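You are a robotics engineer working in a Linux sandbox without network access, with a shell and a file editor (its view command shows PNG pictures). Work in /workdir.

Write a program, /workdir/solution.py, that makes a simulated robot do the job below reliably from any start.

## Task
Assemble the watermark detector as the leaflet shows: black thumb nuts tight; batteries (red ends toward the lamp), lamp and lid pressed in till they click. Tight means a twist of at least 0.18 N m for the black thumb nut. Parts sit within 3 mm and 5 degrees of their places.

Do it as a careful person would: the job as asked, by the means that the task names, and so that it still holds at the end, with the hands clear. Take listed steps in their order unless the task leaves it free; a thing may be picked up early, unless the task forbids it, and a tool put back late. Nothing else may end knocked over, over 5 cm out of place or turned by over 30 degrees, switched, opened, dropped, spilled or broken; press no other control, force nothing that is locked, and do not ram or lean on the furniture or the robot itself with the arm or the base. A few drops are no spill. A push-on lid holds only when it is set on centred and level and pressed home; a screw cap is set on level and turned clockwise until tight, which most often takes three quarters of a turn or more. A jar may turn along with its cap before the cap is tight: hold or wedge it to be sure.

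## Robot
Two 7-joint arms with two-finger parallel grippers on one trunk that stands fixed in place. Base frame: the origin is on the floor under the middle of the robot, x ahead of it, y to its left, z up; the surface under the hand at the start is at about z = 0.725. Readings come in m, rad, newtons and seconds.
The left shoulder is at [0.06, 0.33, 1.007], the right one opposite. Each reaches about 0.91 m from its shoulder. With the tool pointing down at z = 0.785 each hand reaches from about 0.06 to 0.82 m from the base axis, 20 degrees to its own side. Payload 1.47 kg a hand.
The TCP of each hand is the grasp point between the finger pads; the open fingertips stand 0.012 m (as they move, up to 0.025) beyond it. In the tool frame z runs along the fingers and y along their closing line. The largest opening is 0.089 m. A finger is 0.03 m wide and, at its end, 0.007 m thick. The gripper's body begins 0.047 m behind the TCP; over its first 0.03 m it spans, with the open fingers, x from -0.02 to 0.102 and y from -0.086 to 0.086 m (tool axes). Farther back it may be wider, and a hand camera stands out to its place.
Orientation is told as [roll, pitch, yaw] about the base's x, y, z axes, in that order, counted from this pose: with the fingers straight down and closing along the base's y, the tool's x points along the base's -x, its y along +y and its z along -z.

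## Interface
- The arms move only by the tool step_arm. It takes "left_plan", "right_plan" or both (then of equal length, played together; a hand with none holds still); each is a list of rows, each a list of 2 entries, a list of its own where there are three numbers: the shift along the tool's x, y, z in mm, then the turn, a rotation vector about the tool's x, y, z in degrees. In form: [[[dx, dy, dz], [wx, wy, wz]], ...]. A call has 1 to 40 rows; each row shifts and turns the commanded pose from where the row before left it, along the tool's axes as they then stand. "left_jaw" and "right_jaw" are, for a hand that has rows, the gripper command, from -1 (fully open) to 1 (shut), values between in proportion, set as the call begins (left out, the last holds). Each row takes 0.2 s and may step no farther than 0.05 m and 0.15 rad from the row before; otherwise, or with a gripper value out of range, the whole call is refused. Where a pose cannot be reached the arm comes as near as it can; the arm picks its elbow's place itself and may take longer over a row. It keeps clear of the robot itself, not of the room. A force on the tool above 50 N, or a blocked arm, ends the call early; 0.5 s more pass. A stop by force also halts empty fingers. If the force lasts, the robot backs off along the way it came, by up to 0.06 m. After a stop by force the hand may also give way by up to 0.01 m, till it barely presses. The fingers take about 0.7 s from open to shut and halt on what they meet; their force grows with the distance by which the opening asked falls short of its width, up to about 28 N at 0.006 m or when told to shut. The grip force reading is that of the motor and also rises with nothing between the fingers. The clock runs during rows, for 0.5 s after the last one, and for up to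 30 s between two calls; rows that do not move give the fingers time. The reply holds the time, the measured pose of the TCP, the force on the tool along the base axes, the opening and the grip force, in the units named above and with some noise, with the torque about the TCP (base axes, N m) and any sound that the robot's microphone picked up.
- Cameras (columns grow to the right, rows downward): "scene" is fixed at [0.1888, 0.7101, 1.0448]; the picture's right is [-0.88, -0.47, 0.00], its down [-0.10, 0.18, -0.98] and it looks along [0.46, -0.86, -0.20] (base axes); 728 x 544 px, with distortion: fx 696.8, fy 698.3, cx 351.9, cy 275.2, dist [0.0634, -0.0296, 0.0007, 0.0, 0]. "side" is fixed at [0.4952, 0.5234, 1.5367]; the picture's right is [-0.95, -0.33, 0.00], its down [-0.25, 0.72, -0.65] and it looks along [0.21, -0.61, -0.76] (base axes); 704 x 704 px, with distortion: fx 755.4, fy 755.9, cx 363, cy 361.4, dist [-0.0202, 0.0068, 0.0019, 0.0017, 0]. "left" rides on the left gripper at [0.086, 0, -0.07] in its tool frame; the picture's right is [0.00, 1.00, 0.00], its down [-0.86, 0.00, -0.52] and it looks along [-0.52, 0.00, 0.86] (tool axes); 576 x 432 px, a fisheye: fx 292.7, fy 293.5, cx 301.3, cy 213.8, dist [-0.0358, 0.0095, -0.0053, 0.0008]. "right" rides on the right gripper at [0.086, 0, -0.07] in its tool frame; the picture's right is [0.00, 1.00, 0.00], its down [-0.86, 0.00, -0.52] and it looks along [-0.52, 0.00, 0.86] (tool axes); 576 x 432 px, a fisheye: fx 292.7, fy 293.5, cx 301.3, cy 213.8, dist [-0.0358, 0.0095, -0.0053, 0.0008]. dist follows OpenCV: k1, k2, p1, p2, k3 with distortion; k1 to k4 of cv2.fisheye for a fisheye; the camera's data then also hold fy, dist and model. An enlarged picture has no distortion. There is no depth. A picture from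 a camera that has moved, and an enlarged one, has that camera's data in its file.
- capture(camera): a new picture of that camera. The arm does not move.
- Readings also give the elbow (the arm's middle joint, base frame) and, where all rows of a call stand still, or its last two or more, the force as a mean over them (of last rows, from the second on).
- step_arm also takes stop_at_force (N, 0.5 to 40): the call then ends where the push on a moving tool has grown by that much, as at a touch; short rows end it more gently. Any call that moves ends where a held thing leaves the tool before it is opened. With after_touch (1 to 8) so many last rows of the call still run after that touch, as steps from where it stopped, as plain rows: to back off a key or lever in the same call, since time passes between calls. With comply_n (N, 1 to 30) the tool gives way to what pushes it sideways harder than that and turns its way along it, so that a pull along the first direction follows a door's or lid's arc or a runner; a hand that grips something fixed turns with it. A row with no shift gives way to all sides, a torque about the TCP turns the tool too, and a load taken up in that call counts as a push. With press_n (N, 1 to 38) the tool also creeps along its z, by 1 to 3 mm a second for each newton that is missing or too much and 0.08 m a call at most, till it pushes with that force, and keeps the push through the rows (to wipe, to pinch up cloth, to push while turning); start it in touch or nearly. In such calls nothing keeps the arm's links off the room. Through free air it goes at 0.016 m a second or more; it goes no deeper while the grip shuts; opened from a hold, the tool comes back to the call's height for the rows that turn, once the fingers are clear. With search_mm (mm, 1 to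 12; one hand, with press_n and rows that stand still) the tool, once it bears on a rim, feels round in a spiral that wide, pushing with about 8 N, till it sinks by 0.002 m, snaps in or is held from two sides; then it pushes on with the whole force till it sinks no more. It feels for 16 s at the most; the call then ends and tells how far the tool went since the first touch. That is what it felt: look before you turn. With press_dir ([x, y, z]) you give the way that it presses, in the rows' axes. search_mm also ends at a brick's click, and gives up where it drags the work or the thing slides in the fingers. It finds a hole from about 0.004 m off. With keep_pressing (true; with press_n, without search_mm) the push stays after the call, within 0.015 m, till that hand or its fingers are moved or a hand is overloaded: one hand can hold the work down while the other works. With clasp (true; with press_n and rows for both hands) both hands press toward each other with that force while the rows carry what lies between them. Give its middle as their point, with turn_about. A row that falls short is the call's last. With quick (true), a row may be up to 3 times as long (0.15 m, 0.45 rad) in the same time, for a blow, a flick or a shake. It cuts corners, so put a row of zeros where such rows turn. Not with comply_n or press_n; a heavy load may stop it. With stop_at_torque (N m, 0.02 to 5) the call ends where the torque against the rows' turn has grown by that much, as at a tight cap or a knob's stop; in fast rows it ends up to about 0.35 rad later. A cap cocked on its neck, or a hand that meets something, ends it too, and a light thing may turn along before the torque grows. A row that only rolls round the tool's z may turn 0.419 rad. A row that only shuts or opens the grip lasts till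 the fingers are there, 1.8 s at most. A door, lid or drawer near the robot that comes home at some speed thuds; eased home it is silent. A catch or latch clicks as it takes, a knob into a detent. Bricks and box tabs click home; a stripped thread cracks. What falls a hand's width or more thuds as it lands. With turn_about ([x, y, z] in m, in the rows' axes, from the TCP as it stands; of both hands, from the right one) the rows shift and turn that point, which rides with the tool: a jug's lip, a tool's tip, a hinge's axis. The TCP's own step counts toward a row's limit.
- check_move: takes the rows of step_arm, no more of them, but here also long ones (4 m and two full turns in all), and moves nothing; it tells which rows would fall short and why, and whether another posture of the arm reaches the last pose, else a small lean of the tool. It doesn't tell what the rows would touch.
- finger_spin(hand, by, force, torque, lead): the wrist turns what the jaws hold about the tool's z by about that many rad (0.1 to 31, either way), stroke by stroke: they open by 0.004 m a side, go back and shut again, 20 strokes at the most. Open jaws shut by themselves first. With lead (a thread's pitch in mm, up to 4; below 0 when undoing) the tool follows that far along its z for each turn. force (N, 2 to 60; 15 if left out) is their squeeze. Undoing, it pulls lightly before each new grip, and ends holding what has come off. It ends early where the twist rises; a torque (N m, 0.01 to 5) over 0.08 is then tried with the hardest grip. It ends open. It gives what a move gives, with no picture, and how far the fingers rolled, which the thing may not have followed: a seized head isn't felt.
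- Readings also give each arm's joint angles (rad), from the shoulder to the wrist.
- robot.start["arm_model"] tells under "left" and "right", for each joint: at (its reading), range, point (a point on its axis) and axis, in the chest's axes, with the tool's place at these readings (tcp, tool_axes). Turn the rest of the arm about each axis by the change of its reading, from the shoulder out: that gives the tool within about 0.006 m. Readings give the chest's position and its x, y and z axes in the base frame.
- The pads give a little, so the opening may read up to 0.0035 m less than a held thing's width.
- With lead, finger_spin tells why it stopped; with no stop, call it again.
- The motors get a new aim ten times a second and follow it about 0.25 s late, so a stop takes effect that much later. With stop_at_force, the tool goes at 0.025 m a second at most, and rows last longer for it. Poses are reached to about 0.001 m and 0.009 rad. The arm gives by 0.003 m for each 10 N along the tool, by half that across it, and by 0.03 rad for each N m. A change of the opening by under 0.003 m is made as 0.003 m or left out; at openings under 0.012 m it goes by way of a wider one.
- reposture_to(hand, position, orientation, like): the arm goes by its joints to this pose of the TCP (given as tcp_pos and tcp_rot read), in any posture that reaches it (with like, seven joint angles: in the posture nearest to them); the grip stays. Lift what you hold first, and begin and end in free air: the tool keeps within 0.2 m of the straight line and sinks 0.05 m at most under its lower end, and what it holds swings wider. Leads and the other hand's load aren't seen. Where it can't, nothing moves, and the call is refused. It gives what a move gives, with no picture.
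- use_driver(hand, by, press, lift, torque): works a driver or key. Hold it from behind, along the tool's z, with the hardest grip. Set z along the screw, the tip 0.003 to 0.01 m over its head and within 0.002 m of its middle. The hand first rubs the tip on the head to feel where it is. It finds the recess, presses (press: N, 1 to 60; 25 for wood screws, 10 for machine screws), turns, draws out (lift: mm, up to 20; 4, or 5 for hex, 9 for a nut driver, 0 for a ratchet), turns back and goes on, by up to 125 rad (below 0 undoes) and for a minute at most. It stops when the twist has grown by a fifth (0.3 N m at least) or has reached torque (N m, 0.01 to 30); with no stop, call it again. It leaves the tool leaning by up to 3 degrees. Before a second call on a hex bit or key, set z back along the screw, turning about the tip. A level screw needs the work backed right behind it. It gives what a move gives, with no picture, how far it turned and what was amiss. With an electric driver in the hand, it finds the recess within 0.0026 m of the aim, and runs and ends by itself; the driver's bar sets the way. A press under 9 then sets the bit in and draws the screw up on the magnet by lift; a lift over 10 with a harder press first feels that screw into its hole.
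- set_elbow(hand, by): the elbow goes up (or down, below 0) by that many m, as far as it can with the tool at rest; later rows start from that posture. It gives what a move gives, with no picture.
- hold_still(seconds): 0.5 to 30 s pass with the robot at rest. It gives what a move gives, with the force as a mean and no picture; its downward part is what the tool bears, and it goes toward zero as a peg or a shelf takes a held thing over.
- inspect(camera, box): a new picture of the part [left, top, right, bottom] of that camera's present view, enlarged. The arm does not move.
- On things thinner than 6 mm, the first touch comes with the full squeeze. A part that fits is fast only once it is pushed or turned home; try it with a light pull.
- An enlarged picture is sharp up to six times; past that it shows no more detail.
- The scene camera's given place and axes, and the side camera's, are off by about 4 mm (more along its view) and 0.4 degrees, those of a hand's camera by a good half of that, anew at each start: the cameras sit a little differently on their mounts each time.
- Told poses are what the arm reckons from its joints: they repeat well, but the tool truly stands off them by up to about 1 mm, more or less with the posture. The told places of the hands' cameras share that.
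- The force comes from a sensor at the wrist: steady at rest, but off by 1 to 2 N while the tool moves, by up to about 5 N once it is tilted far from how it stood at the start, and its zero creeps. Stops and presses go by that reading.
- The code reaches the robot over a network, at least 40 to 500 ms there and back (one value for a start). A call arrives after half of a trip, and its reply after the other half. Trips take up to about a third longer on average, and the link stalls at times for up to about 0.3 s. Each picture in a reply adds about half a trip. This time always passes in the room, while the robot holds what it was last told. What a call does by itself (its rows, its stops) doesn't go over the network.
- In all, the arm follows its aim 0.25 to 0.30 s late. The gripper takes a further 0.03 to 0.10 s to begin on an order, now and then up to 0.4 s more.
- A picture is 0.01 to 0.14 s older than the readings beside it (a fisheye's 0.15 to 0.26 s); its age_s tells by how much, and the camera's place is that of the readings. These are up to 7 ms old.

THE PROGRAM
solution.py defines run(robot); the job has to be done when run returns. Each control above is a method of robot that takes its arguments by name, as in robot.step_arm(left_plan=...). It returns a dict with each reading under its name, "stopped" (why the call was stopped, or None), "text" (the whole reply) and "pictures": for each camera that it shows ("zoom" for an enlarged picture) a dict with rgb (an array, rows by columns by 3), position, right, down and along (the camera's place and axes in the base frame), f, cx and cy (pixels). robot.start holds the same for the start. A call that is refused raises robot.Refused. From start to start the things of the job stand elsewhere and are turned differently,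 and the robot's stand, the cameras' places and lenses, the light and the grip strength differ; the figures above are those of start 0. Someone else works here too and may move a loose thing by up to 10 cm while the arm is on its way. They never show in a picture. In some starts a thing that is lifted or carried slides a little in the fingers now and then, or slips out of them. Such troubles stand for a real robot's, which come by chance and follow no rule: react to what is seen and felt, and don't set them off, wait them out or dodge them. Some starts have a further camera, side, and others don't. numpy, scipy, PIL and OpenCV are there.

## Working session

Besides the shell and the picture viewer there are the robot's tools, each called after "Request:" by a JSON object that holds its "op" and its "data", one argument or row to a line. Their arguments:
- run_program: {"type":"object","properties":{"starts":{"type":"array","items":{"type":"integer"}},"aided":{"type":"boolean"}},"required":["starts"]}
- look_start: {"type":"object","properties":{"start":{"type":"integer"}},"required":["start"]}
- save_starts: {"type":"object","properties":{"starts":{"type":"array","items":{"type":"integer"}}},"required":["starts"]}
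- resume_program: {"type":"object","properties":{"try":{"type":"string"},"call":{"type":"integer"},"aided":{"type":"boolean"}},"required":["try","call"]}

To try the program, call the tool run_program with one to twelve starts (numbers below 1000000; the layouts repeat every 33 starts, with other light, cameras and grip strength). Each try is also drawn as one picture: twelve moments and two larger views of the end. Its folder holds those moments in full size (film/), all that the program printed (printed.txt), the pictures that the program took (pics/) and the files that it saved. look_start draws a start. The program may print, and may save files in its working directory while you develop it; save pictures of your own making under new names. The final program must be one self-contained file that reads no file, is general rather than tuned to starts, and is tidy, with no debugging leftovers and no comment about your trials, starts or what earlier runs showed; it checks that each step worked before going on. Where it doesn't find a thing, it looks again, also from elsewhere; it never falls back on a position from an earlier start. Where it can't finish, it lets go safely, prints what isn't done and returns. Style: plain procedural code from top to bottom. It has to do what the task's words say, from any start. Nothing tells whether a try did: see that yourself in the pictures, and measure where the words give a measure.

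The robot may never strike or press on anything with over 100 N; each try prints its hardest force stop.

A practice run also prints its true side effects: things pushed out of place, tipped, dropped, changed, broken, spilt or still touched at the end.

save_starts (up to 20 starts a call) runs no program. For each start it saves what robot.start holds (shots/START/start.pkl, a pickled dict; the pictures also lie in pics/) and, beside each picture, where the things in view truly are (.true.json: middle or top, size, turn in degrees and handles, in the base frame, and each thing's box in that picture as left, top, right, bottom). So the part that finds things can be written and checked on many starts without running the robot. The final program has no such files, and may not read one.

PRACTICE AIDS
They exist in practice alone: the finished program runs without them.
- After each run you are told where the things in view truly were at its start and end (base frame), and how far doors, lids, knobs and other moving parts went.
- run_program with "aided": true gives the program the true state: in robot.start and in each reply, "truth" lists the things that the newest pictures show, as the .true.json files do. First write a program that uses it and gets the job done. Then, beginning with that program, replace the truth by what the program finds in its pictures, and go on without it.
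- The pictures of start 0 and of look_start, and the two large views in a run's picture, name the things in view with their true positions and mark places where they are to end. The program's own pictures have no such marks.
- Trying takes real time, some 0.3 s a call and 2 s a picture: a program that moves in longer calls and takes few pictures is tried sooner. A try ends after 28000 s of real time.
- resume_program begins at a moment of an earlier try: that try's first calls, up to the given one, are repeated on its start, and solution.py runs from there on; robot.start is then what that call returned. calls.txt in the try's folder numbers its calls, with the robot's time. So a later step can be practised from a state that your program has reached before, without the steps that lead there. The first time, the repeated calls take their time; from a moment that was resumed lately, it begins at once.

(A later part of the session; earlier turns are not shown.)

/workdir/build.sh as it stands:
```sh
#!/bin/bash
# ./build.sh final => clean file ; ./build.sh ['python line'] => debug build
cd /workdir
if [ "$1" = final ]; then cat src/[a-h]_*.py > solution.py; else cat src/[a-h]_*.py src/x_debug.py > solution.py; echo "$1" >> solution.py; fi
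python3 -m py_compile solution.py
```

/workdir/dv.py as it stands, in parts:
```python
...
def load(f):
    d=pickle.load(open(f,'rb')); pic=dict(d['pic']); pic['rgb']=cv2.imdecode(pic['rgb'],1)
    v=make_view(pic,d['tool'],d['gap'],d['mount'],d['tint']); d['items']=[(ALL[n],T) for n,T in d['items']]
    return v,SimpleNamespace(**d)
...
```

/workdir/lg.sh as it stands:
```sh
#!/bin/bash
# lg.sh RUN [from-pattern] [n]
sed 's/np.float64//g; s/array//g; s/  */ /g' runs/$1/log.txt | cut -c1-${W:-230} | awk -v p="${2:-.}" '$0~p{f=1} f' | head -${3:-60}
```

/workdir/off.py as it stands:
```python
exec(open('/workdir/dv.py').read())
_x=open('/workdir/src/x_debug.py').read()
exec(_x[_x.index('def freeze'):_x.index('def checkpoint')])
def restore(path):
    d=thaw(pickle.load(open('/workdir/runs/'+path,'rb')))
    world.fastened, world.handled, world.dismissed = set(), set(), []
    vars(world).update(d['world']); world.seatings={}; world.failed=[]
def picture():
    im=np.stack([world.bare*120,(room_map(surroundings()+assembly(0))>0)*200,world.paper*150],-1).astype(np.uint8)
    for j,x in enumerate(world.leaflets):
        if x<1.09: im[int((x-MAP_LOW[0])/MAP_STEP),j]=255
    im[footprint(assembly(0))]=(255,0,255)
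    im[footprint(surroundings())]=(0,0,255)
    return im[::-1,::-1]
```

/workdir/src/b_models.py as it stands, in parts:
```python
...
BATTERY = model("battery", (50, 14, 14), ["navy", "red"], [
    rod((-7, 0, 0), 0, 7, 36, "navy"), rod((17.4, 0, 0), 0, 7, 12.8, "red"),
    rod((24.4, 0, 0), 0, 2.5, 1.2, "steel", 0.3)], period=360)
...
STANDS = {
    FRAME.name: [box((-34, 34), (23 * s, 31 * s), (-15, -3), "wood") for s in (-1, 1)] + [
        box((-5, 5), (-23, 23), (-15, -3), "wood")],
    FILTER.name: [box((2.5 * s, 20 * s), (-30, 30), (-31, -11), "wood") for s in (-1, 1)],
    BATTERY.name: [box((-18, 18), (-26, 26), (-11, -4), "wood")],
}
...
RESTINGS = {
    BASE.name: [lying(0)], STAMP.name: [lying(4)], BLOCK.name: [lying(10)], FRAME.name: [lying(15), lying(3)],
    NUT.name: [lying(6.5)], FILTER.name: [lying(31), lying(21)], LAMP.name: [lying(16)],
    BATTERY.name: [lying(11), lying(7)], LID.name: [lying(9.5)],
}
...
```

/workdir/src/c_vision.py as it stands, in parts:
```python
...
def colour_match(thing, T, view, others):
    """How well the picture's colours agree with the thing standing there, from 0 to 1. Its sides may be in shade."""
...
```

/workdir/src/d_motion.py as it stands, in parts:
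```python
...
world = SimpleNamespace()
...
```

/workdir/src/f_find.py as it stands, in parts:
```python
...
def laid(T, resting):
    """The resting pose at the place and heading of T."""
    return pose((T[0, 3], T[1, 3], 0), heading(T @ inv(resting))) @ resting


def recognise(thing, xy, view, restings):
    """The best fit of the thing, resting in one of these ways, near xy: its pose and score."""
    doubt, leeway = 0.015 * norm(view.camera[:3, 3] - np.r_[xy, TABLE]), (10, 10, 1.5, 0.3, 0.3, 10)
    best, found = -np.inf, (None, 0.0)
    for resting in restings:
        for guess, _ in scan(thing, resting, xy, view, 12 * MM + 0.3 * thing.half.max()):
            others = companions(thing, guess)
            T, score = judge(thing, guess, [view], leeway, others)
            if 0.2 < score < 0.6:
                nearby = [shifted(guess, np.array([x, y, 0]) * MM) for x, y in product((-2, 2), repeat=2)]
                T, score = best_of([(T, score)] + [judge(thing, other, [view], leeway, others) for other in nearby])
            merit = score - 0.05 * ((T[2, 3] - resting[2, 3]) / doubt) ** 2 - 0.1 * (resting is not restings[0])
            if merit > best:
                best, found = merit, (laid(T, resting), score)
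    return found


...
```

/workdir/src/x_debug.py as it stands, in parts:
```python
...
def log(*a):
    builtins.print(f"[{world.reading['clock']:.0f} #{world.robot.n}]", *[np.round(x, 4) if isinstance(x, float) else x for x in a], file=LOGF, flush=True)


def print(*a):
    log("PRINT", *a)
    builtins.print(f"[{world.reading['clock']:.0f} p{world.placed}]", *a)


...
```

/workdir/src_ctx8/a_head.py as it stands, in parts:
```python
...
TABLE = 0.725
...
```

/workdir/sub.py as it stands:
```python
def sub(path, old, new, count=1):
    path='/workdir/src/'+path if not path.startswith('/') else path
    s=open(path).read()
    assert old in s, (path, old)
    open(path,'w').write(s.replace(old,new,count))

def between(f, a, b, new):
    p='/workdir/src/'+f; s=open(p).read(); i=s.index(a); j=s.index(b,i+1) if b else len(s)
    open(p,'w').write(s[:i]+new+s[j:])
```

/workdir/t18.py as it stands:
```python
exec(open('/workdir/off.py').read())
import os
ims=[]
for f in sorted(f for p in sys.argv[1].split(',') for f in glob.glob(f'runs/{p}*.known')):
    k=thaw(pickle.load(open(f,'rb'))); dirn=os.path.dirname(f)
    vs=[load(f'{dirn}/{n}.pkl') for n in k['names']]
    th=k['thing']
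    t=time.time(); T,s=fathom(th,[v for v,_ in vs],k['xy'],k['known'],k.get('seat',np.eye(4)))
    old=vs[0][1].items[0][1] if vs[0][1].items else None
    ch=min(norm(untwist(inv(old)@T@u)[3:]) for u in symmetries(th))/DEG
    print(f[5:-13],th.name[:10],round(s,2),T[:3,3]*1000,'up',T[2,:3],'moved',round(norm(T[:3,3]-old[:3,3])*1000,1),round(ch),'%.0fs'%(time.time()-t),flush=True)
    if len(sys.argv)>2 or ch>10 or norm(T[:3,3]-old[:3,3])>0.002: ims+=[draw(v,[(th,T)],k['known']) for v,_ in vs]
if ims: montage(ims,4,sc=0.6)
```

```bash
cd /workdir && W=250 ./lg.sh 036_start154 'STEP [78]' 200 | grep -v '  *play left\|  *play right' | cut -c1-250 | head -70
```

```text
[753 #446] STEP 7 battery
[753 #446] CHECKPOINT 7 call 446
[753 #446] way ('left', (2.3), 'w', 50, 'grip', ([ 0. , -4.31, 22.73, 119.28, 119.28, -15.7 ]), 'part', ([619.99, 148.26, 736. ]), 'goal', None)
[753 #446] calibrated left ['right', 'left'] [ 0.42 2.07 -2.16 -0.16 0.11 0.17]
[761 #449] sight v084_sight battery [0.81 0.82 0.82] at [616.63 147.38 736.51] -127 base None
[766 #452] closed tcp [613.2 149.8 759.2] F [-0.1, -0.1, 0.1] T [-0.02, 0.0, -0.01] gap 0.05 gf 27.9 j7 0.17
[776 #455] measure v085_measure battery [0.82 0.81 0.82 0.35 0.5 ] at [ 496.53 -223.4 792.76] 6 base 0.94 held [-0.52 -0.09 0.45 0.08 0.29 -0.07] base [ 557.94 -205.85 724.92 6.03]
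[778 #457] measure v086_measure battery [0.74 0.71 0.72 0.63 0.36] at [ 497.53 -222.02 772.87] 6 base 0.92 held [-0.57 -0.18 0.35 0.11 0.29 -0.08] base [ 557.89 -206.07 725.22 6.08]
[780 #459] measure v087_measure battery [0.53 0.6 0.61 0.32 0.18] at [ 497.26 -219.84 767.18] 6 base 0.89 held [ 0.92 -0.15 -1.51 0.07 0.45 -0.11] base [ 558.04 -206.14 724.98 6.03]
[785 #463] lowered True (0.0094,) tcp [ 498.5 -226.9 782.5] F [-0.6, 0.8, 0.0] T [0.04, -0.01, -0.01] gap 0.05 gf 28.0 j7 -2.38 [-0.04 0.71 6.99 0.04 -0.02 0.1 ]
[787 #466] measure v088_measure battery [0.59 0.6 0.58 0.57 0.15] at [ 497.52 -222.66 766.33] 6 base 0.89 held [ 1.08 -0.66 -1.58 0.12 0.44 -0.22] base [ 557.74 -206.45 725.02 6.16]
[794 #471] lowered True (0.0094,) tcp [ 498.6 -227.5 782.7] F [-0.8, 0.8, 0.6] T [0.03, -0.03, 0.01] gap 0.05 gf 28.2 j7 -2.37 [-0.2 0.7 7.18 0.03 0.01 -0.22]
[796 #474] measure v089_measure battery [0.6 0.59 0.59 0.33 0.16] at [ 497.85 -223.01 765.53] 6 base 0.89 held [ 0.86 -0.28 -1.66 0.14 0.44 -0.26] base [ 557.99 -206.51 725.25 6.17]
[804 #480] lowered True (0.0094,) tcp [ 498.6 -227.8 782.5] F [-0.8, 1.0, 0.4] T [-0.01, -0.01, 0.03] gap 0.05 gf 28.1 j7 -2.37 [-0.08 0.31 6.89 0.03 -0.02 -0.18]
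[806 #483] measure v090_measure battery [0.61 0.59 0.58 0.3 0.15] at [ 497.45 -222.34 766.19] 6 base 0.87 held [ 1.25 -0.49 -1.73 0.06 0.44 -0.18] base [ 558.03 -206.51 724.91 6.17]
[814 #490] lowered True (0.0094,) tcp [ 498.4 -227.8 782.4] F [0.1, 1.0, 0.4] T [0.02, 0.0, 0.0] gap 0.05 gf 27.5 j7 -2.38 [-0.53 0.72 7.09 0.03 -0.11 0.16]
[817 #493] measure v091_measure battery [0.59 0.59 0.59 0.58 0.14] at [ 498.47 -223.21 765.47] 6 base 0.89 held [ 1.61 -0.17 -1.73 0.09 0.44 -0.26] base [ 558.24 -206.4 724.8 6.22]
[820 #495] lowered True (0.0094,) tcp [ 498.9 -227.7 782.5] F [-0.9, 1.2, 0.6] T [0.02, -0.03, 0.01] gap 0.05 gf 27.7 j7 -2.38 [ 0.04 1.07 7.21 0.03 -0.07 0.25]
[822 #498] measure v092_measure battery [0.62 0.6 0.6 0.6 0.13] at [ 498.29 -223. 766.09] 6 base 0.89 held [ 1.47 -0.59 -1.79 0.09 0.43 -0.32] base [ 558.15 -206.26 725.07 6.26]
[831 #505] lowered True (0.0094,) tcp [ 498.9 -229. 782.5] F [-0.9, 1.0, 0.5] T [-0.01, -0.04, 0.02] gap 0.05 gf 27.8 j7 -2.38 [-0.42 -0.35 7.05 0.25 -0.11 -0.06]
[833 #508] measure v093_measure battery [0.58 0.58 0.55 0.58 0.1 ] at [ 498.56 -224.27 765.51] 6 base 0.88 held [ 1.31 -0.5 -1.83 0.05 0.43 -0.31] base [ 557.96 -206.42 724.84 6.27]
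[840 #514] lowered True (0.0094,) tcp [ 498.7 -227.3 782.5] F [-0.8, 1.1, 0.3] T [0.0, -0.06, 0.01] gap 0.05 gf 27.8 j7 -2.37 [-0.15 1.17 7.32 -0.26 -0.09 -0.03]
[843 #517] measure v094_measure battery [0.58 0.57 0.56 0.58 0.15] at [ 498.18 -223.17 765.34] 6 base 0.88 held [ 1.43 -0.27 -1.86 0.03 0.43 -0.33] base [ 558.24 -206.58 725.11 6.25]
[851 #524] lowered True (0.0094,) tcp [ 498.9 -229.2 782.7] F [-0.5, 1.0, 0.4] T [-0.01, 0.0, 0.0] gap 0.05 gf 27.7 j7 -2.37 [-0.09 -0.34 7.27 0.02 -0.27 -0.22]
[854 #527] measure v095_measure battery [0.59 0.58 0.58 0.37 0.14] at [ 499.12 -223.36 765.99] 6 base 0.89 held [ 1.23 -0.56 -1.92 0. 0.43 -0.35] base [ 558.36 -206.58 725.11 6.33]
[861 #534] lowered True (0.0094,) tcp [ 500.4 -228.7 785.6] F [-0.7, -0.4, -0.1] T [-0.01, -0.01, 0.01] gap 0.05 gf 28.0 j7 -2.37 [ 1.04 -0.04 10.29 0.13 -0.29 -0.28]
[864 #537] measure v096_measure battery [0.59 0.59 0.59 0.39 0.14] at [ 499.77 -222.99 766.29] 6 base 0.89 held [ 1.24 -0.49 -1.97 -0.04 0.43 -0.33] base [ 558.4 -206.58 725.14 6.37]
[872 #544] lowered True (0.0094,) tcp [ 499.2 -227.9 782.5] F [-0.1, 1.2, 0.3] T [-0.02, -0.03, 0.0] gap 0.05 gf 28.0 j7 -2.37 [-0.31 0.81 7.17 -0.27 0.33 0.06]
[874 #547] measure v097_measure battery [0.58 0.58 0.57 0.29 0.16] at [ 498.48 -223.2 765.64] 6 base 0.9 held [ 1.39 -0.4 -1.98 -0.09 0.43 -0.31] base [ 558.27 -206.75 725.2 6.35]
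[882 #554] lowered True (0.0094,) tcp [ 498.8 -227.6 783.9] F [-2.2, 0.4, -0.5] T [0.02, 0.01, 0.04] gap 0.05 gf 27.8 j7 -2.37 [-0.18 1.58 8.53 0.13 -0.17 -0.5 ]
[885 #557] measure v098_measure battery [0.62 0.61 0.61 0.34 0.17] at [ 497.58 -222.9 765.79] 6 base 0.89 held [ 1.35 -0.48 -2.04 -0.1 0.43 -0.35] base [ 558.35 -206.53 724.98 6.38]
[893 #564] lowered True (0.0094,) tcp [ 499.2 -229.7 782.6] F [-0.6, 1.8, 1.0] T [0.02, -0.07, 0.02] gap 0.05 gf 27.8 j7 -2.38 [-0.4 -0.71 7.52 0.25 0.16 0.11]
[895 #567] measure v099_measure battery [0.58 0.58 0.58 0.59 0.15] at [ 498.24 -223.8 764.95] 6 base 0.87 held [ 1.75 -0.57 -2.01 -0.15 0.43 -0.35] base [ 558.43 -206.66 724.87 6.44]
[900 #570] lowered True (0.0094,) tcp [ 498.9 -227.4 782.3] F [-0.3, 0.8, 0.4] T [0.0, -0.07, -0.01] gap 0.05 gf 27.8 j7 -2.37 [-0.6 1.99 7.14 -0.26 0.17 -0. ]
[902 #573] measure v100_measure battery [0.59 0.59 0.61 0.61 0.12] at [ 498.55 -224.58 765.6 ] 6 base 0.9 held [ 1.53 -0.42 -2.03 -0.15 0.43 -0.38] base [ 558.42 -206.57 725.03 6.43]
[909 #579] lowered True (0.0094,) tcp [ 500. -230.4 782.6] F [-0.5, 0.4, -0.1] T [-0.04, 0.01, 0.01] gap 0.05 gf 27.7 j7 -2.38 [ 0.38 -1.35 7.38 -0.09 -0.04 0.1 ]
[911 #580] PRINT Trouble: the battery does not go into its seat
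[914 #582] PUT ASIDE tcp [ 499.9 -230.3 875.5] F [-0.3, 0.0, 0.0] T [-0.01, -0.04, 0.01] gap 0.05 gf 28.1 j7 -2.41
[922 #584] lowered True (0.035, 4, 0.003) tcp [521. 9.2 755.2] F [0.1, 0.5, 0.2] T [-0.06, -0.03, 0.0] gap 0.05 gf 28.1 j7 -1.72 [ 48.82 234.48 -19.98 0.13 -0.05 -6.44]
[925 #586] STEP 7 battery
[925 #586] way ('right', (0.79), 'w', 50, 'grip', ([ 0. , 4.31, 22.73, -119.28, 119.28, 15.7 ]), 'part', ([520.61, 15.57, 732. ]), 'goal', None)
[925 #586] calibrated right ['right', 'left'] [-0.48 -1.54 -3.71 0.05 0.07 0.05]
[935 #589] sight v101_sight battery [0.92 0.95 0.95 0.16] at [520.61 12.78 732.43] 0 base None
[941 #593] closed tcp [521. 16.7 754.9] F [0.2, -0.2, -0.3] T [0.04, 0.06, 0.03] gap 0.05 gf 27.7 j7 2.38
[948 #596] measure v102_measure battery [0.96 0.96 0.96 0.96 0.33] at [ 498.32 -222.65 792.64] 7 base 0.9 held [-0.85 -0.42 0.24 0.08 -0.34 -0.09] base [ 557.55 -207.6 724.66 6.6 ]
[950 #598] measure v103_measure battery [0.96 0.72 0.5 0.7 0.26] at [ 496.5 -224.66 772.62] 7 base 0.97 held [-0.47 -0.12 0.16 0.12 -0.34 -0.17] base [ 557.47 -207.57 724.76 6.64]
[952 #600] measure v104_measure battery [0.93 0.93 0.82 0.93 0.16] at [ 497.54 -223.83 765.41] 7 base 0.97 held [-0.78 -0.2 0.16 0.11 -0.34 -0.15] base [ 557.52 -207.51 724.75 6.63]
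[954 #601] lowered True (0.0094,) tcp [ 496.4 -214.4 779.6] F [-0.1, 0.2, -0.3] T [0.03, 0.04, 0.01] gap 0.05 gf 27.6 j7 2.04 [ 0.19 0.43 4.86 -0.06 0.01 0.01]
[960 #605] seat_height 4.6219 v105_seat battery [0.85 0.85 0.85 0.85 0.1 ] at [ 497.1 -224.33 758.37] 7 base 0.92
[960 #605] calibrated right ['right', 'left'] [-0.48 -1.54 -3.71 0.05 0.07 0.05]
[968 #608] lowered True (0.0206, 20, 0.001) tcp [ 496.9 -223.9 785.6] F [-0.1, -0.5, 1.6] T [0.02, 0.11, 0.02] gap 0.0 gf 22.3 j7 1.99 
[970 #609] STEP 8 battery
[970 #609] CHECKPOINT 8 call 609
[970 #609] way ('left', (2.45), 'w', 50, 'grip', ([ -0. , 4.31, 22.73, -119.28, -119.28, -15.7 ]), 'part', ([661.31, 116.94, 736. ]), 'goal', None)
[970 #609] calibrated left ['right', 'left'] [ 0.42 2.07 -2.16 -0.16 0.11 0.17]
[981 #612] sight v106_sight battery [0.86 0.86 0.8 ] at [657.63 116.13 736. ] -127 base None
[988 #616] closed tcp [660.5 113.5 759.2] F [-0.1, 0.4, 0.3] T [-0.06, -0.01, 0.01] gap 0.05 gf 27.5 j7 0.58
[997 #619] measure v107_measure battery [0.65 0.63 0.63 0.42 0.45] at [ 492.21 -205.94 792.13] 6 base 0.97 held [-0.39 -0.41 0.54 -0.17 0.1 0.15] base [ 558.14 -207.03 725.08 6.48]
[999 #621] measure v108_measure battery [0.59 0.55 0.55 0.55 0.15] at [ 496.25 -203.1 773.7 ] 6 base 0.96 held [ 0.34 -0.23 0.47 -0.19 0.1 0.19] base [ 558.5 -206.75 725.14 6.48]
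[1001 #623] measure v109_measure battery [0.6 0.57 0.61 0.38 0.1 ] at [ 496.03 -204.96 765.88] 6 base 0.85 held [ 0.28 -0.35 0.48 -0.11 0.1 0.12] base [ 558.11 -206.82 724.94 6.5 ]
[1008 #628] lowered True (0.0094,) tcp [ 495.2 -194.7 781.1] F [0.0, -0.1, -0.7] T [-0.03, -0.03, -0.02] gap 0.05 gf 27.6 j7 -2.34 [-0.12 -0.15 5.86 -0.12 0.29 -0.22]
[1014 #632] seat_height 6.0109 v110_seat battery [0.16 0.84 0.84 0.8 0.13] at [ 496.14 -204.35 759.95] 7 base 0.85
[1014 #632] calibrated right ['right', 'left'] [-0.48 -1.54 -3.71 0.05 0.07 0.05]
[1035 #638] lowered True (0.0206, 20, 0.001) tcp [ 496.3 -203.3 785.8] F [-0.8, -1.0, 2.8] T [0.06, 0.08, 0.02] gap 0.0 gf 22.7 j7 0.39 
[1036 #639] STEP 9 grey battery lid
[1036 #639] CHECKPOINT 9 call 639
[1036 #639] way ('right', (0.11), 'w', 47, 'grip', ([ -0. , 0. , 19.55, 0. , 180.01, 0. ]), 'part', ([490.22, -80.46, 734.5 ]), 'goal', None)
[1036 #639] calibrated right ['right', 'left'] [-0.48 -1.54 -3.71 0.05 0.07 0.05]
[1040 #641] sight v111_sight grey battery lid [0.94 0.94] at [486.88 -80.86 734.3 ] 179 base None
[1047 #646] closed tcp [486.8 -81. 753.7] F [0.2, -0.4, -0.2] T [0.07, 0.05, 0.01] gap 0.0469 gf 28.4 j7 0.89
```

```bash
cd /workdir && cp -r src src_ctx9 && cat > /tmp/e1.py <<'EOF'
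from sub import *
sub('f_find.py', '''def recognise(thing, xy, view, restings):
    """The best fit of the thing, resting in one of these ways, near xy: its pose and score."""
    doubt, leeway = 0.015 * norm(view.camera[:3, 3] - np.r_[xy, TABLE]), (10, 10, 1.5, 0.3, 0.3, 10)
    best, found = -np.inf, (None, 0.0)
''', '''def on_stand(thing, T, view):
    """Whether the thing's wooden rest shows under it."""
    T, stand = laid(T, RESTINGS[thing.name][0]), SimpleNamespace(solids=STANDS[thing.name], half=1.3 * thing.half)
    return colour_match(stand, T, view, [(thing.solids, T)]) > 0.15


def recognise(thing, xy, view, restings):
    """The best fit of the thing, resting in one of these ways, near xy: its pose and score."""
    leeway, best, found = (10, 10, 1.5, 0.3, 0.3, 10), -np.inf, (None, 0.0)
''')
sub('f_find.py', '''            merit = score - 0.05 * ((T[2, 3] - resting[2, 3]) / doubt) ** 2 - 0.1 * (resting is not restings[0])
''', '''            merit = score - 0.35 * (len(restings) > 1 and on_stand(thing, T, view) != (resting is restings[0]))
''')
EOF
PYTHONPATH=. python3 /tmp/e1.py; cat /tmp/t18.txt | tail -12; cat > t24.py <<'EOF'
exec(open('/workdir/off.py').read())
for f in [f for r in sys.argv[1].split(',') for p in ('rec','sight') for f in sorted(glob.glob(f'runs/{r}*/v*_{p}.pkl'))]:
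    v,d=load(f)
    if not d.items: continue
    th,T=d.items[0]
    if th.name not in STANDS or abs(T[2,2])<0.9 and th is not BATTERY: continue
    world.base=d.base; world.placed=d.placed
    T2,s=recognise(th,T[:2,3],v,RESTINGS[th.name])
    if s>0.4: print(f[5:],th.name[:8],T[:3,3]*1000,'->',T2[:3,3]*1000,round(s,2),'' if abs(T2[2,3]-RESTINGS[th.name][0][2,3])<1e-3 else 'OFF STAND',flush=True)
EOF
(timeout 550 python3 t24.py 034 > /tmp/t24b.txt &); timeout 550 python3 t24.py 036 > /tmp/t24.txt; wc -l /tmp/t24*.txt; grep OFF /tmp/t24*.txt
```

```text
036_start155/v102 green filt 0.01 [773.44 276.8  746.  ] up [ 0. -0. -1.] moved 4.9 93 12s
036_start155/v104 green filt 0.91 [757.17   7.92 756.  ] up [0. 0. 1.] moved 0.0 0 11s
036_start155/v108 green filt 0.01 [809.94 279.73 749.  ] up [0. 1. 0.] moved 34.5 2 11s
036_start155/v110 green filt 0.89 [756.85   7.65 756.  ] up [0. 0. 1.] moved 0.0 0 11s
036_start157/v028 stamp plat 0.82 [ 553.2 -109.5  729. ] up [ 0.  0. -1.] moved 0.0 0 11s
036_start157/v033 stamp plat 0.92 [545.92   4.48 749.  ] up [0. 1. 0.] moved 0.0 0 11s
036_start157/v035 stamp plat 0.18 [819.37 190.14 729.  ] up [0. 0. 1.] moved 17.2 137 10s
036_start157/v037 stamp plat 0.09 [651.97 -70.3  746.25] up [0.06 0.13 0.99] moved 0.0 0 11s
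036_start157/v040 stamp plat 0.11 [514.47  18.75 749.  ] up [-0. -1.  0.] moved 30.7 93 12s
036_start157/v042 stamp plat 0.25 [822.6  193.97 729.  ] up [-0.  0.  1.] moved 70.7 111 10s
036_start157/v044 stamp plat 0.16 [686.06 -93.86 795.87] up [ 0.85  0.47 -0.22] moved 58.5 87 10s
036_start157/v047 stamp plat 0.97 [545.58   4.71 749.  ] up [0. 1. 0.] moved 0.0 180 15s
   93 /tmp/t24.txt
   89 /tmp/t24b.txt
  182 total
/tmp/t24.txt:036_start154/v101_sight.pkl battery [520.61  12.78 732.43] -> [520.61  12.78 732.  ] 0.95 OFF STAND
/tmp/t24.txt:036_start163/v091_sight.pkl battery [460.37  -6.62 732.01] -> [460.35  -6.63 732.  ] 0.92 OFF STAND
/tmp/t24.txt:036_start163/v098_sight.pkl battery [475.57  46.27 732.01] -> [475.53  46.19 732.  ] 0.89 OFF STAND
/tmp/t24b.txt:034_start141/v103_sight.pkl battery [ 499.69 -144.19  732.45] -> [ 499.69 -144.19  732.  ] 0.92 OFF STAND
/tmp/t24b.txt:034_start144/v072_sight.pkl battery [505.96 144.18 732.01] -> [505.95 144.21 732.  ] 0.94 OFF STAND
```

```bash
cd /workdir && pkill -f t18.py; ./build.sh
```

```text
(no output)
```

Request:
{"op": "run_program", "data": {
  "starts": [155,157,165,166,167,168,169,170,171,172]
}}

```text
start 155: the program ran to its end; ended at 894 s after 521 calls; force stops 0; side effects: none; picture: runs/037_start155/film.png
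truly, at the start (base frame, m): detector base middle [0.514, -0.06, 0.758], turned 166.0 degrees; stamp plate middle [0.579, -0.288, 0.729], turned -82.0 degrees; clear acrylic block middle [0.464, -0.318, 0.735], turned -102.0 degrees; blue clamp frame middle [0.745, -0.291, 0.74], turned -101.0 degrees; green filter slide middle [0.731, 0.014, 0.756], turned -105.0 degrees; black thumb nut middle [0.62, -0.186, 0.731], turned 121.0 degrees; black thumb nut middle [0.647, -0.425, 0.731], turned -117.0 degrees; orange lamp plug middle [0.494, 0.046, 0.741], turned -84.0 degrees; battery middle [0.592, 0.224, 0.736], turned -113.0 degrees; battery middle [0.64, 0.204, 0.736], turned -113.0 degrees; grey battery lid middle [0.697, -0.069, 0.734], turned 59.0 degrees; battery rest middle [0.615, 0.214, 0.729], turned -113.0 degrees; filter holder middle [0.731, 0.014, 0.735], turned -15.0 degrees; orange index tab middle [0.52, -0.505, 0.738], turned -99.0 degrees
truly, at the end (base frame, m): detector base middle [0.513, -0.06, 0.758], turned 167.0 degrees; stamp plate middle [0.452, -0.046, 0.751], turned -13.0 degrees; clear acrylic block middle [0.452, -0.046, 0.765], turned -13.0 degrees; blue clamp frame middle [0.453, -0.045, 0.778], turned -13.0 degrees; green filter slide middle [0.49, -0.055, 0.768], turned -13.0 degrees; black thumb nut middle [0.461, -0.01, 0.787], turned -24.0 degrees; black thumb nut middle [0.443, -0.082, 0.787], turned -50.0 degrees; orange lamp plug middle [0.513, -0.06, 0.763], turned 167.0 degrees; battery middle [0.575, -0.065, 0.754], turned 167.0 degrees; battery middle [0.571, -0.083, 0.754], turned 166.0 degrees; grey battery lid middle [0.573, -0.074, 0.756], turned -13.0 degrees; orange index tab middle [0.52, -0.505, 0.738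], turned -99.0 degrees; green index tab middle [0.52, -0.57, 0.738], turned -88.0 degrees; purple index tab middle [0.595, -0.505, 0.738], turned -81.0 degrees; red index tab middle [0.595, -0.57, 0.738], turned -83.0 degrees; comb rail middle [0.59, -0.643, 0.759], turned 0.0 degrees
[208 p3] Trouble: the fingers did not close on the black thumb nut
[217 p3] Trouble: the black thumb nut is not where it was
[890 p10] The detector is assembled.

start 157: the program ran to its end; ended at 1023 s after 545 calls; force stops 0; side effects: none; picture: runs/037_start157/film.png
truly, at the start (base frame, m): detector base middle [0.659, -0.007, 0.758], turned -95.0 degrees; stamp plate middle [0.559, -0.158, 0.729], turned -87.0 degrees; clear acrylic block middle [0.671, -0.284, 0.735], turned -75.0 degrees; blue clamp frame middle [0.673, -0.196, 0.74], turned -71.0 degrees; green filter slide middle [0.668, 0.265, 0.756], turned -91.0 degrees; black thumb nut middle [0.545, -0.066, 0.731], turned -90.0 degrees; black thumb nut middle [0.446, -0.079, 0.731], turned -149.0 degrees; orange lamp plug middle [0.627, 0.156, 0.741], turned -32.0 degrees; battery middle [0.743, 0.31, 0.736], turned -64.0 degrees; battery middle [0.79, 0.333, 0.736], turned -64.0 degrees; grey battery lid middle [0.47, 0.074, 0.734], turned -25.0 degrees; frame rest middle [0.673, -0.196, 0.731], turned -71.0 degrees; orange index tab middle [0.52, -0.405, 0.738], turned -99.0 degrees; purple index tab middle [0.595, -0.405, 0.738], turned -81.0 degrees; green index tab middle [0.52, -0.47, 0.738], turned -88.0 degrees
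truly, at the end (base frame, m): detector base middle [0.659, -0.008, 0.758], turned -96.0 degrees; stamp plate middle [0.653, -0.07, 0.751], turned -95.0 degrees; clear acrylic block middle [0.653, -0.07, 0.765], turned -96.0 degrees; blue clamp frame middle [0.653, -0.071, 0.778], turned -96.0 degrees; green filter slide middle [0.657, -0.031, 0.768], turned -96.0 degrees; black thumb nut middle [0.616, -0.067, 0.787], turned -105.0 degrees; black thumb nut middle [0.689, -0.074, 0.787], turned -124.0 degrees; orange lamp plug middle [0.659, -0.008, 0.763], turned -96.0 degrees; battery middle [0.655, 0.054, 0.754], turned -96.0 degrees; battery middle [0.674, 0.052, 0.754], turned -96.0 degrees; grey battery lid middle [0.665, 0.053, 0.756], turned -96.0 degrees; green index tab middle [0.52, -0.47, 0.738], turned -88.0 degrees; orange index tab middle [0.52, -0.405, 0.738], turned -99.0 degrees; comb rail middle [0.59, -0.543, 0.759], turned 0.0 degrees; red index tab middle [0.595, -0.47, 0.738], turned -83.0 degrees; purple index tab middle [0.595, -0.405, 0.738], turned -81.0 degrees
[227 p3] Trouble: the right hand was stopped on its way (stopped in row 8 (right hand): the held thing left the tool; the commanded pose is now the measured one)
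[424 p4] Trouble: the right hand was stopped on its way (stopped in row 9 (right hand): the held thing left the tool; the commanded pose is now the measured one)
[1018 p10] The detector is assembled.

start 165: the program ran to its end; ended at 957 s after 506 calls; force stops 0; side effects: none; picture: runs/037_start165/film.png
truly, at the start (base frame, m): detector base middle [0.709, -0.027, 0.758], turned 61.0 degrees; stamp plate middle [0.616, -0.217, 0.729], turned -77.0 degrees; clear acrylic block middle [0.681, -0.345, 0.735], turned -122.0 degrees; blue clamp frame middle [0.719, -0.244, 0.74], turned -86.0 degrees; green filter slide middle [0.753, 0.147, 0.756], turned -100.0 degrees; black thumb nut middle [0.537, -0.147, 0.731], turned -176.0 degrees; black thumb nut middle [0.508, 0.021, 0.731], turned -127.0 degrees; orange lamp plug middle [0.591, 0.143, 0.741], turned -43.0 degrees; battery middle [0.72, 0.258, 0.736], turned -118.0 degrees; battery middle [0.767, 0.234, 0.736], turned -118.0 degrees; grey battery lid middle [0.511, 0.117, 0.734], turned 26.0 degrees; frame rest middle [0.719, -0.244, 0.731], turned -86.0 degrees
truly, at the end (base frame, m): detector base middle [0.605, -0.011, 0.758], turned 106.0 degrees; stamp plate middle [0.587, 0.049, 0.751], turned -74.0 degrees; clear acrylic block middle [0.587, 0.049, 0.765], turned -74.0 degrees; blue clamp frame middle [0.588, 0.049, 0.778], turned -73.0 degrees; green filter slide middle [0.598, 0.011, 0.768], turned -73.0 degrees; black thumb nut middle [0.552, 0.039, 0.787], turned 33.0 degrees; black thumb nut middle [0.623, 0.06, 0.787], turned -120.0 degrees; orange lamp plug middle [0.605, -0.011, 0.763], turned 106.0 degrees; battery middle [0.631, -0.067, 0.754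], turned 107.0 degrees; battery middle [0.613, -0.072, 0.754], turned 107.0 degrees; grey battery lid middle [0.622, -0.07, 0.756], turned 106.0 degrees; orange index tab middle [0.57, -0.455, 0.738], turned -99.0 degrees; green index tab middle [0.57, -0.52, 0.738], turned -88.0 degrees; purple index tab middle [0.645, -0.455, 0.738], turned -81.0 degrees; red index tab middle [0.645, -0.52, 0.738], turned -83.0 degrees; comb rail middle [0.64, -0.593, 0.759], turned 0.0 degrees
[953 p10] The detector is assembled.

start 166: the program ran to its end; ended at 1372 s after 620 calls; force stops 0; side effects: none; picture: runs/037_start166/film.png
truly, at the start (base frame, m): detector base middle [0.687, -0.065, 0.758], turned -70.0 degrees; stamp plate middle [0.57, -0.269, 0.729], turned -87.0 degrees; clear acrylic block middle [0.581, -0.35, 0.735], turned -120.0 degrees; blue clamp frame middle [0.709, -0.32, 0.74], turned -116.0 degrees; green filter slide middle [0.762, 0.109, 0.756], turned -108.0 degrees; black thumb nut middle [0.912, -0.363, 0.731], turned -142.0 degrees; black thumb nut middle [0.77, -0.217, 0.731], turned -145.0 degrees; orange lamp plug middle [0.665, 0.118, 0.741], turned -77.0 degrees; battery middle [0.657, 0.235, 0.736], turned -96.0 degrees; battery middle [0.709, 0.23, 0.736], turned -96.0 degrees; grey battery lid middle [0.523, 0.052, 0.734], turned -156.0 degrees; battery rest middle [0.682, 0.233, 0.729], turned -96.0 degrees; frame rest middle [0.709, -0.32, 0.731], turned -116.0 degrees
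truly, at the end (base frame, m): detector base middle [0.646, -0.023, 0.758], turned -86.0 degrees; stamp plate middle [0.651, -0.085, 0.751], turned -86.0 degrees; clear acrylic block middle [0.651, -0.085, 0.765], turned -86.0 degrees; blue clamp frame middle [0.652, -0.084, 0.778], turned -86.0 degrees; green filter slide middle [0.648, -0.046, 0.768], turned -86.0 degrees; black thumb nut middle [0.688, -0.082, 0.787], turned 170.0 degrees; black thumb nut middle [0.614, -0.088, 0.787], turned -134.0 degrees; orange lamp plug middle [0.646, -0.023, 0.763], turned -86.0 degrees; battery middle [0.632, 0.038, 0.754], turned -86.0 degrees; battery middle [0.651, 0.039, 0.754], turned -86.0 degrees; grey battery lid middle [0.641, 0.038, 0.756], turned 94.0 degrees; orange index tab middle [0.57, -0.505, 0.738], turned -99.0 degrees; green index tab middle [0.57, -0.57, 0.738], turned -88.0 degrees; purple index tab middle [0.645, -0.505, 0.738], turned -81.0 degrees; red index tab middle [0.645, -0.57, 0.738], turned -83.0 degrees; comb rail middle [0.64, -0.643, 0.759], turned 0.0 degrees
[202 p1] Trouble: the fingers did not close on the clear acrylic block
[213 p1] Trouble: the clear acrylic block is not where it was
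[644 p4] Trouble: the black thumb nut is not where it was
[1367 p10] The detector is assembled.

start 167: the program ran to its end; ended at 881 s after 498 calls; force stops 0; side effects: none; picture: runs/037_start167/film.png
truly, at the start (base frame, m): detector base middle [0.685, 0.091, 0.758], turned -148.0 degrees; stamp plate middle [0.589, -0.06, 0.729], turned -114.0 degrees; clear acrylic block middle [0.505, -0.138, 0.735], turned -106.0 degrees; blue clamp frame middle [0.719, -0.178, 0.74], turned -93.0 degrees; green filter slide middle [0.797, 0.265, 0.756], turned -76.0 degrees; black thumb nut middle [0.582, -0.163, 0.731], turned -97.0 degrees; black thumb nut middle [0.676, -0.045, 0.731], turned 112.0 degrees; orange lamp plug middle [0.647, 0.219, 0.741], turned -85.0 degrees; battery middle [0.757, 0.338, 0.736], turned -93.0 degrees; battery middle [0.808, 0.335, 0.736], turned -93.0 degrees; grey battery lid middle [0.507, -0.003, 0.734], turned -118.0 degrees; orange index tab middle [0.57, -0.355, 0.738], turned -99.0 degrees; frame rest middle [0.719, -0.178, 0.731], turned -93.0 degrees; purple index tab middle [0.645, -0.355, 0.738], turned -81.0 degrees; green index tab middle [0.57, -0.42, 0.738], turned -88.0 degrees; red index tab middle [0.645, -0.42, 0.738], turned -83.0 degrees
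truly, at the end (base frame, m): detector base middle [0.642, 0.094, 0.758], turned -134.0 degrees; stamp plate middle [0.599, 0.049, 0.751], turned -134.0 degrees; clear acrylic block middle [0.599, 0.049, 0.765], turned 46.0 degrees; blue clamp frame middle [0.599, 0.05, 0.778], turned 46.0 degrees; green filter slide middle [0.626, 0.077, 0.768], turned 47.0 degrees; black thumb nut middle [0.572, 0.075, 0.787], turned 29.0 degrees; black thumb nut middle [0.626, 0.023, 0.787], turned -120.0 degrees; orange lamp plug middle [0.642, 0.094, 0.763], turned -133.0 degrees; battery middle [0.678, 0.145, 0.754], turned -133.0 degrees; battery middle [0.692, 0.132, 0.754], turned -133.0 degrees; grey battery lid middle [0.685, 0.139, 0.756], turned -134.0 degrees; green index tab middle [0.57, -0.42, 0.738], turned -88.0 degrees; orange index tab middle [0.57, -0.355, 0.738], turned -99.0 degrees; comb rail middle [0.64, -0.493, 0.759], turned 0.0 degrees; comb rail middle [0.64, -0.537, 0.759], turned 0.0 degrees; red index tab middle [0.645, -0.42, 0.738], turned -83.0 degrees
[877 p10] The detector is assembled.

start 168: the program ran to its end; ended at 869 s after 489 calls; force stops 0; side effects: none; picture: runs/037_start168/film.png
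truly, at the start (base frame, m): detector base middle [0.579, 0.066, 0.758], turned -151.0 degrees; stamp plate middle [0.526, -0.17, 0.729], turned -80.0 degrees; clear acrylic block middle [0.501, -0.288, 0.735], turned -63.0 degrees; blue clamp frame middle [0.634, -0.163, 0.74], turned -80.0 degrees; green filter slide middle [0.667, 0.214, 0.756], turned -92.0 degrees; black thumb nut middle [0.431, -0.022, 0.731], turned 10.0 degrees; black thumb nut middle [0.563, -0.336, 0.731], turned -175.0 degrees; orange lamp plug middle [0.561, 0.246, 0.741], turned -53.0 degrees; battery middle [0.621, 0.322, 0.736], turned -105.0 degrees; battery middle [0.672, 0.309, 0.736], turned -105.0 degrees; grey battery lid middle [0.406, 0.289, 0.734], turned 31.0 degrees; frame rest middle [0.634, -0.163, 0.731], turned -80.0 degrees; filter holder middle [0.667, 0.214, 0.735], turned -2.0 degrees; battery rest middle [0.646, 0.316, 0.729], turned -105.0 degrees; orange index tab middle [0.47, -0.405, 0.738], turned -99.0 degrees; purple index tab middle [0.545, -0.405, 0.738], turned -82.0 degrees
truly, at the end (base frame, m): detector base middle [0.58, 0.065, 0.758], turned -151.0 degrees; stamp plate middle [0.526, 0.035, 0.751], turned 29.0 degrees; clear acrylic block middle [0.526, 0.035, 0.765], turned -151.0 degrees; blue clamp frame middle [0.525, 0.034, 0.778], turned -151.0 degrees; green filter slide middle [0.56, 0.053, 0.768], turned 28.0 degrees; black thumb nut middle [0.543, 0.002, 0.787], turned -95.0 degrees; black thumb nut middle [0.508, 0.067, 0.787], turned 55.0 degrees; orange lamp plug middle [0.58, 0.065, 0.763], turned -151.0 degrees; battery middle [0.63, 0.102, 0.754], turned -152.0 degrees; battery middle [0.639, 0.085, 0.754], turned -151.0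 degrees; grey battery lid middle [0.635, 0.094, 0.758], turned -152.0 degrees; green index tab middle [0.47, -0.47, 0.738], turned -88.0 degrees; orange index tab middle [0.47, -0.405, 0.738], turned -99.0 degrees; comb rail middle [0.54, -0.543, 0.759], turned 0.0 degrees; red index tab middle [0.545, -0.47, 0.738], turned -83.0 degrees; purple index tab middle [0.545, -0.405, 0.738], turned -82.0 degrees
[864 p10] The detector is assembled.

start 169: the program ran to its end; ended at 864 s after 481 calls; force stops 0; side effects: none; picture: runs/037_start169/film.png
truly, at the start (base frame, m): detector base middle [0.592, 0.015, 0.758], turned -75.0 degrees; stamp plate middle [0.509, -0.162, 0.729], turned -72.0 degrees; clear acrylic block middle [0.49, -0.242, 0.735], turned -74.0 degrees; blue clamp frame middle [0.65, -0.16, 0.74], turned -101.0 degrees; green filter slide middle [0.664, 0.214, 0.756], turned -87.0 degrees; black thumb nut middle [0.415, -0.009, 0.731], turned 179.0 degrees; black thumb nut middle [0.777, -0.231, 0.731], turned -75.0 degrees; orange lamp plug middle [0.443, 0.068, 0.741], turned -65.0 degrees; battery middle [0.621, 0.298, 0.736], turned -81.0 degrees; battery middle [0.672, 0.306, 0.736], turned -81.0 degrees; grey battery lid middle [0.411, 0.209, 0.734], turned 47.0 degrees; frame rest middle [0.65, -0.16, 0.731], turned -101.0 degrees; orange index tab middle [0.47, -0.405, 0.738], turned -99.0 degrees; purple index tab middle [0.545, -0.405, 0.738], turned -81.0 degrees; blue index tab middle [0.62, -0.405, 0.738], turned -98.0 degrees; filter holder middle [0.664, 0.214, 0.735], turned 3.0 degrees
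truly, at the end (base frame, m): detector base middle [0.592, 0.015, 0.758], turned -76.0 degrees; stamp plate middle [0.606, -0.045, 0.751], turned -76.0 degrees; clear acrylic block middle [0.607, -0.045, 0.765], turned -76.0 degrees; blue clamp frame middle [0.606, -0.045, 0.778], turned -75.0 degrees; green filter slide middle [0.597, -0.007, 0.768], turned -76.0 degrees; black thumb nut middle [0.571, -0.054, 0.787], turned -177.0 degrees; black thumb nut middle [0.642, -0.036, 0.787], turned -21.0 degrees; orange lamp plug middle [0.592, 0.015, 0.763], turned -76.0 degrees; battery middle [0.568, 0.073, 0.754], turned -76.0 degrees; battery middle [0.586, 0.077, 0.754], turned -76.0 degrees; grey battery lid middle [0.577, 0.075, 0.756], turned 104.0 degrees; green index tab middle [0.47, -0.47, 0.738], turned -88.0 degrees; orange index tab middle [0.47, -0.405, 0.738], turned -99.0 degrees; comb rail middle [0.54, -0.543, 0.759], turned 0.0 degrees; red index tab middle [0.545, -0.47, 0.738], turned -83.0 degrees; purple index tab middle [0.545, -0.405, 0.738], turned -81.0 degrees
[860 p10] The detector is assembled.

start 170: the program ran to its end; ended at 960 s after 488 calls; force stops 0; side effects: none; picture: runs/037_start170/film.png
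truly, at the start (base frame, m): detector base middle [0.475, 0.005, 0.758], turned -81.0 degrees; stamp plate middle [0.415, -0.196, 0.729], turned -87.0 degrees; clear acrylic block middle [0.542, -0.16, 0.735], turned -69.0 degrees; blue clamp frame middle [0.644, -0.098, 0.74], turned -109.0 degrees; green filter slide middle [0.645, 0.147, 0.756], turned -60.0 degrees; black thumb nut middle [0.678, -0.184, 0.731], turned 109.0 degrees; black thumb nut middle [0.57, -0.27, 0.731], turned 8.0 degrees; orange lamp plug middle [0.397, 0.185, 0.741], turned -95.0 degrees; battery middle [0.543, 0.323, 0.736], turned -86.0 degrees; battery middle [0.595, 0.327, 0.736], turned -86.0 degrees; grey battery lid middle [0.627, 0.022, 0.734], turned -21.0 degrees; battery rest middle [0.568, 0.325, 0.729], turned -86.0 degrees; filter holder middle [0.645, 0.147, 0.735], turned 30.0 degrees; orange index tab middle [0.42, -0.405, 0.738], turned -99.0 degrees; purple index tab middle [0.495, -0.405, 0.738], turned -81.0 degrees; blue index tab middle [0.57, -0.405, 0.738], turned -98.0 degrees
truly, at the end (base frame, m): detector base middle [0.475, 0.004, 0.758], turned -81.0 degrees; stamp plate middle [0.484, -0.057, 0.751], turned -81.0 degrees; clear acrylic block middle [0.484, -0.058, 0.765], turned -81.0 degrees; blue clamp frame middle [0.484, -0.057, 0.778], turned 99.0 degrees; green filter slide middle [0.478, -0.019, 0.768], turned -82.0 degrees; black thumb nut middle [0.521, -0.052, 0.787], turned 97.0 degrees; black thumb nut middle [0.448, -0.063, 0.787], turned 71.0 degrees; orange lamp plug middle [0.475, 0.004, 0.763], turned -81.0 degrees; battery middle [0.475, 0.066, 0.754], turned -81.0 degrees; battery middle [0.456, 0.064, 0.754], turned -81.0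 degrees; grey battery lid middle [0.466, 0.065, 0.756], turned 99.0 degrees; green index tab middle [0.42, -0.47, 0.738], turned -88.0 degrees; orange index tab middle [0.42, -0.405, 0.738], turned -99.0 degrees; comb rail middle [0.49, -0.543, 0.759], turned 0.0 degrees; red index tab middle [0.495, -0.47, 0.738], turned -83.0 degrees; purple index tab middle [0.495, -0.405, 0.738], turned -81.0 degrees
[87 p0] Trouble: the right hand was stopped on its way (stopped in row 9 (right hand): the held thing left the tool; the commanded pose is now the measured one)
[956 p10] The detector is assembled.

start 171: the program ran to its end; ended at 958 s after 533 calls; force stops 0; side effects: none; picture: runs/037_start171/film.png
truly, at the start (base frame, m): detector base middle [0.497, 0.102, 0.758], turned 69.0 degrees; stamp plate middle [0.545, -0.124, 0.729], turned -81.0 degrees; clear acrylic block middle [0.462, -0.186, 0.735], turned -69.0 degrees; blue clamp frame middle [0.668, -0.177, 0.74], turned -66.0 degrees; green filter slide middle [0.662, 0.039, 0.756], turned -127.0 degrees; black thumb nut middle [0.469, -0.049, 0.731], turned 104.0 degrees; black thumb nut middle [0.765, -0.071, 0.731], turned -176.0 degrees; orange lamp plug middle [0.683, 0.112, 0.741], turned -27.0 degrees; battery middle [0.715, 0.232, 0.736], turned -66.0 degrees; battery middle [0.763, 0.253, 0.736], turned -66.0 degrees; grey battery lid middle [0.527, 0.271, 0.734], turned -127.0 degrees; frame rest middle [0.668, -0.177, 0.731], turned -66.0 degrees; filter holder middle [0.662, 0.039, 0.735], turned -37.0 degrees; orange index tab middle [0.52, -0.455, 0.738], turned -99.0 degrees; purple index tab middle [0.595, -0.455, 0.738], turned -81.0 degrees
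truly, at the end (base frame, m): detector base middle [0.495, 0.105, 0.758], turned 71.0 degrees; stamp plate middle [0.516, 0.164, 0.751], turned 71.0 degrees; clear acrylic block middle [0.516, 0.164, 0.765], turned -109.0 degrees; blue clamp frame middle [0.516, 0.164, 0.778], turned 71.0 degrees; green filter slide middle [0.503, 0.127, 0.768], turned -109.0 degrees; black thumb nut middle [0.55, 0.152, 0.787], turned -106.0 degrees; black thumb nut middle [0.48, 0.176, 0.787], turned 56.0 degrees; orange lamp plug middle [0.495, 0.105, 0.763], turned 71.0 degrees; battery middle [0.484, 0.044, 0.754], turned 71.0 degrees; battery middle [0.466, 0.05, 0.754], turned 71.0 degrees; grey battery lid middle [0.475, 0.047, 0.756], turned -109.0 degrees; orange index tab middle [0.52, -0.455, 0.738], turned -99.0 degrees; green index tab middle [0.52, -0.52, 0.738], turned -88.0 degrees; purple index tab middle [0.595, -0.455, 0.738], turned -81.0 degrees; red index tab middle [0.595, -0.52, 0.738], turned -83.0 degrees; comb rail middle [0.59, -0.593, 0.759], turned 0.0 degrees
[109 p1] Trouble: the left hand was stopped on its way (stopped in row 4 (left hand): the held thing left the tool; the commanded pose is now the measured one)
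[410 p4] Trouble: the right hand was stopped on its way (stopped in row 19 (right hand): the held thing left the tool; the commanded pose is now the measured one)
[954 p10] The detector is assembled.

start 172: the program ran to its end; ended at 809 s after 483 calls; force stops 0; side effects: none; picture: runs/037_start172/film.png
truly, at the start (base frame, m): detector base middle [0.554, 0.089, 0.758], turned -56.0 degrees; stamp plate middle [0.57, -0.079, 0.729], turned -93.0 degrees; clear acrylic block middle [0.574, -0.223, 0.735], turned -92.0 degrees; blue clamp frame middle [0.656, -0.156, 0.74], turned -82.0 degrees; green filter slide middle [0.744, 0.216, 0.756], turned -86.0 degrees; black thumb nut middle [0.69, -0.058, 0.731], turned 40.0 degrees; black thumb nut middle [0.682, -0.263, 0.731], turned -109.0 degrees; orange lamp plug middle [0.645, 0.237, 0.741], turned -78.0 degrees; battery middle [0.708, 0.327, 0.736], turned -88.0 degrees; battery middle [0.76, 0.329, 0.736], turned -88.0 degrees; grey battery lid middle [0.478, 0.312, 0.734], turned 16.0 degrees; filter holder middle [0.744, 0.216, 0.735], turned 4.0 degrees; battery rest middle [0.734, 0.328, 0.729], turned -88.0 degrees; orange index tab middle [0.52, -0.355, 0.738], turned -99.0 degrees; frame rest middle [0.656, -0.156, 0.731], turned -82.0 degrees
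truly, at the end (base frame, m): detector base middle [0.556, 0.089, 0.758], turned -56.0 degrees; stamp plate middle [0.591, 0.038, 0.751], turned -56.0 degrees; clear acrylic block middle [0.591, 0.038, 0.765], turned -56.0 degrees; blue clamp frame middle [0.59, 0.037, 0.778], turned -56.0 degrees; green filter slide middle [0.569, 0.07, 0.768], turned 124.0 degrees; black thumb nut middle [0.621, 0.058, 0.787], turned 165.0 degrees; black thumb nut middle [0.56, 0.017, 0.787], turned -90.0 degrees; orange lamp plug middle [0.556, 0.089, 0.763], turned -56.0 degrees; battery middle [0.513, 0.135, 0.754], turned -56.0 degrees; battery middle [0.529, 0.146, 0.754], turned -56.0 degrees; grey battery lid middle [0.521, 0.14, 0.756], turned -56.0 degrees; green index tab middle [0.52, -0.42, 0.738], turned -88.0 degrees; orange index tab middle [0.52, -0.355, 0.738], turned -99.0 degrees; comb rail middle [0.59, -0.493, 0.759], turned 0.0 degrees; comb rail middle [0.59, -0.537, 0.759], turned 0.0 degrees; red index tab middle [0.595, -0.42, 0.738], turned -83.0 degrees
[806 p10] The detector is assembled.
```

```bash
cd /workdir; ls runs/037_start155 | grep -v '^v[0-9]\|^cp_' ; cat > chk.sh <<'EOF'
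#!/bin/bash
# chk.sh RUN : snaps, thuds, last torques per try
for d in runs/$1*; do
  echo "$d snaps $(grep -o 'heard: snap' $d/log.txt | wc -l) other: $(grep -o "heard: [a-z ,]*" $d/log.txt | grep -v 'heard: snap$' | sort | uniq -c | tr -s ' \n' ' ') screwed: $(grep 'screwed.*True, *True\|screwed.*True)' $d/log.txt | sed 's/np.float64//g; s/np.True_/True/g' | tail -4 | grep -o ') (.*' | sed 's/[()]//g' | awk -F'[ ,]+' '{printf "%.2f/%s ", $2, $3}') lowers $(grep -c 'lowered' $d/log.txt) real $(grep -o 'real seconds.*' $d/log.txt | cut -c14-17)"
done
EOF
chmod +x chk.sh; ./chk.sh 037
```

```text
calls.txt
film
film.png
log.txt
pics
printed.txt
solution.py
runs/037_start155 snaps 4 other:  screwed: 7.15/True 3.84/True 0.06/True  lowers 19 real 1100
runs/037_start157 snaps 4 other:  1 heard: thud  screwed: 7.26/True 4.21/True 0.11/True  lowers 18 real 1232
runs/037_start165 snaps 4 other:  screwed: 4.50/True 3.19/True 0.09/True  lowers 15 real 1166
runs/037_start166 snaps 4 other:  screwed: 4.79/True 4.79/True 0.17/True  lowers 22 real 1509
runs/037_start167 snaps 4 other:  screwed: 9.02/True 6.53/True 0.16/True  lowers 17 real 1074
runs/037_start168 snaps 4 other:  screwed: 7.95/True 6.84/True 0.16/True  lowers 16 real 1085
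runs/037_start169 snaps 4 other:  screwed: 8.42/True 3.64/True 0.00/True  lowers 15 real 1101
runs/037_start170 snaps 4 other:  screwed: 4.64/True 3.58/True 0.07/True  lowers 15 real 1131
runs/037_start171 snaps 4 other:  1 heard: thud  screwed: 5.86/True 3.52/True 0.04/True  lowers 18 real 1185
runs/037_start172 snaps 4 other:  screwed: 3.99/True 6.03/True 0.01/True  lowers 15 real 1006
```

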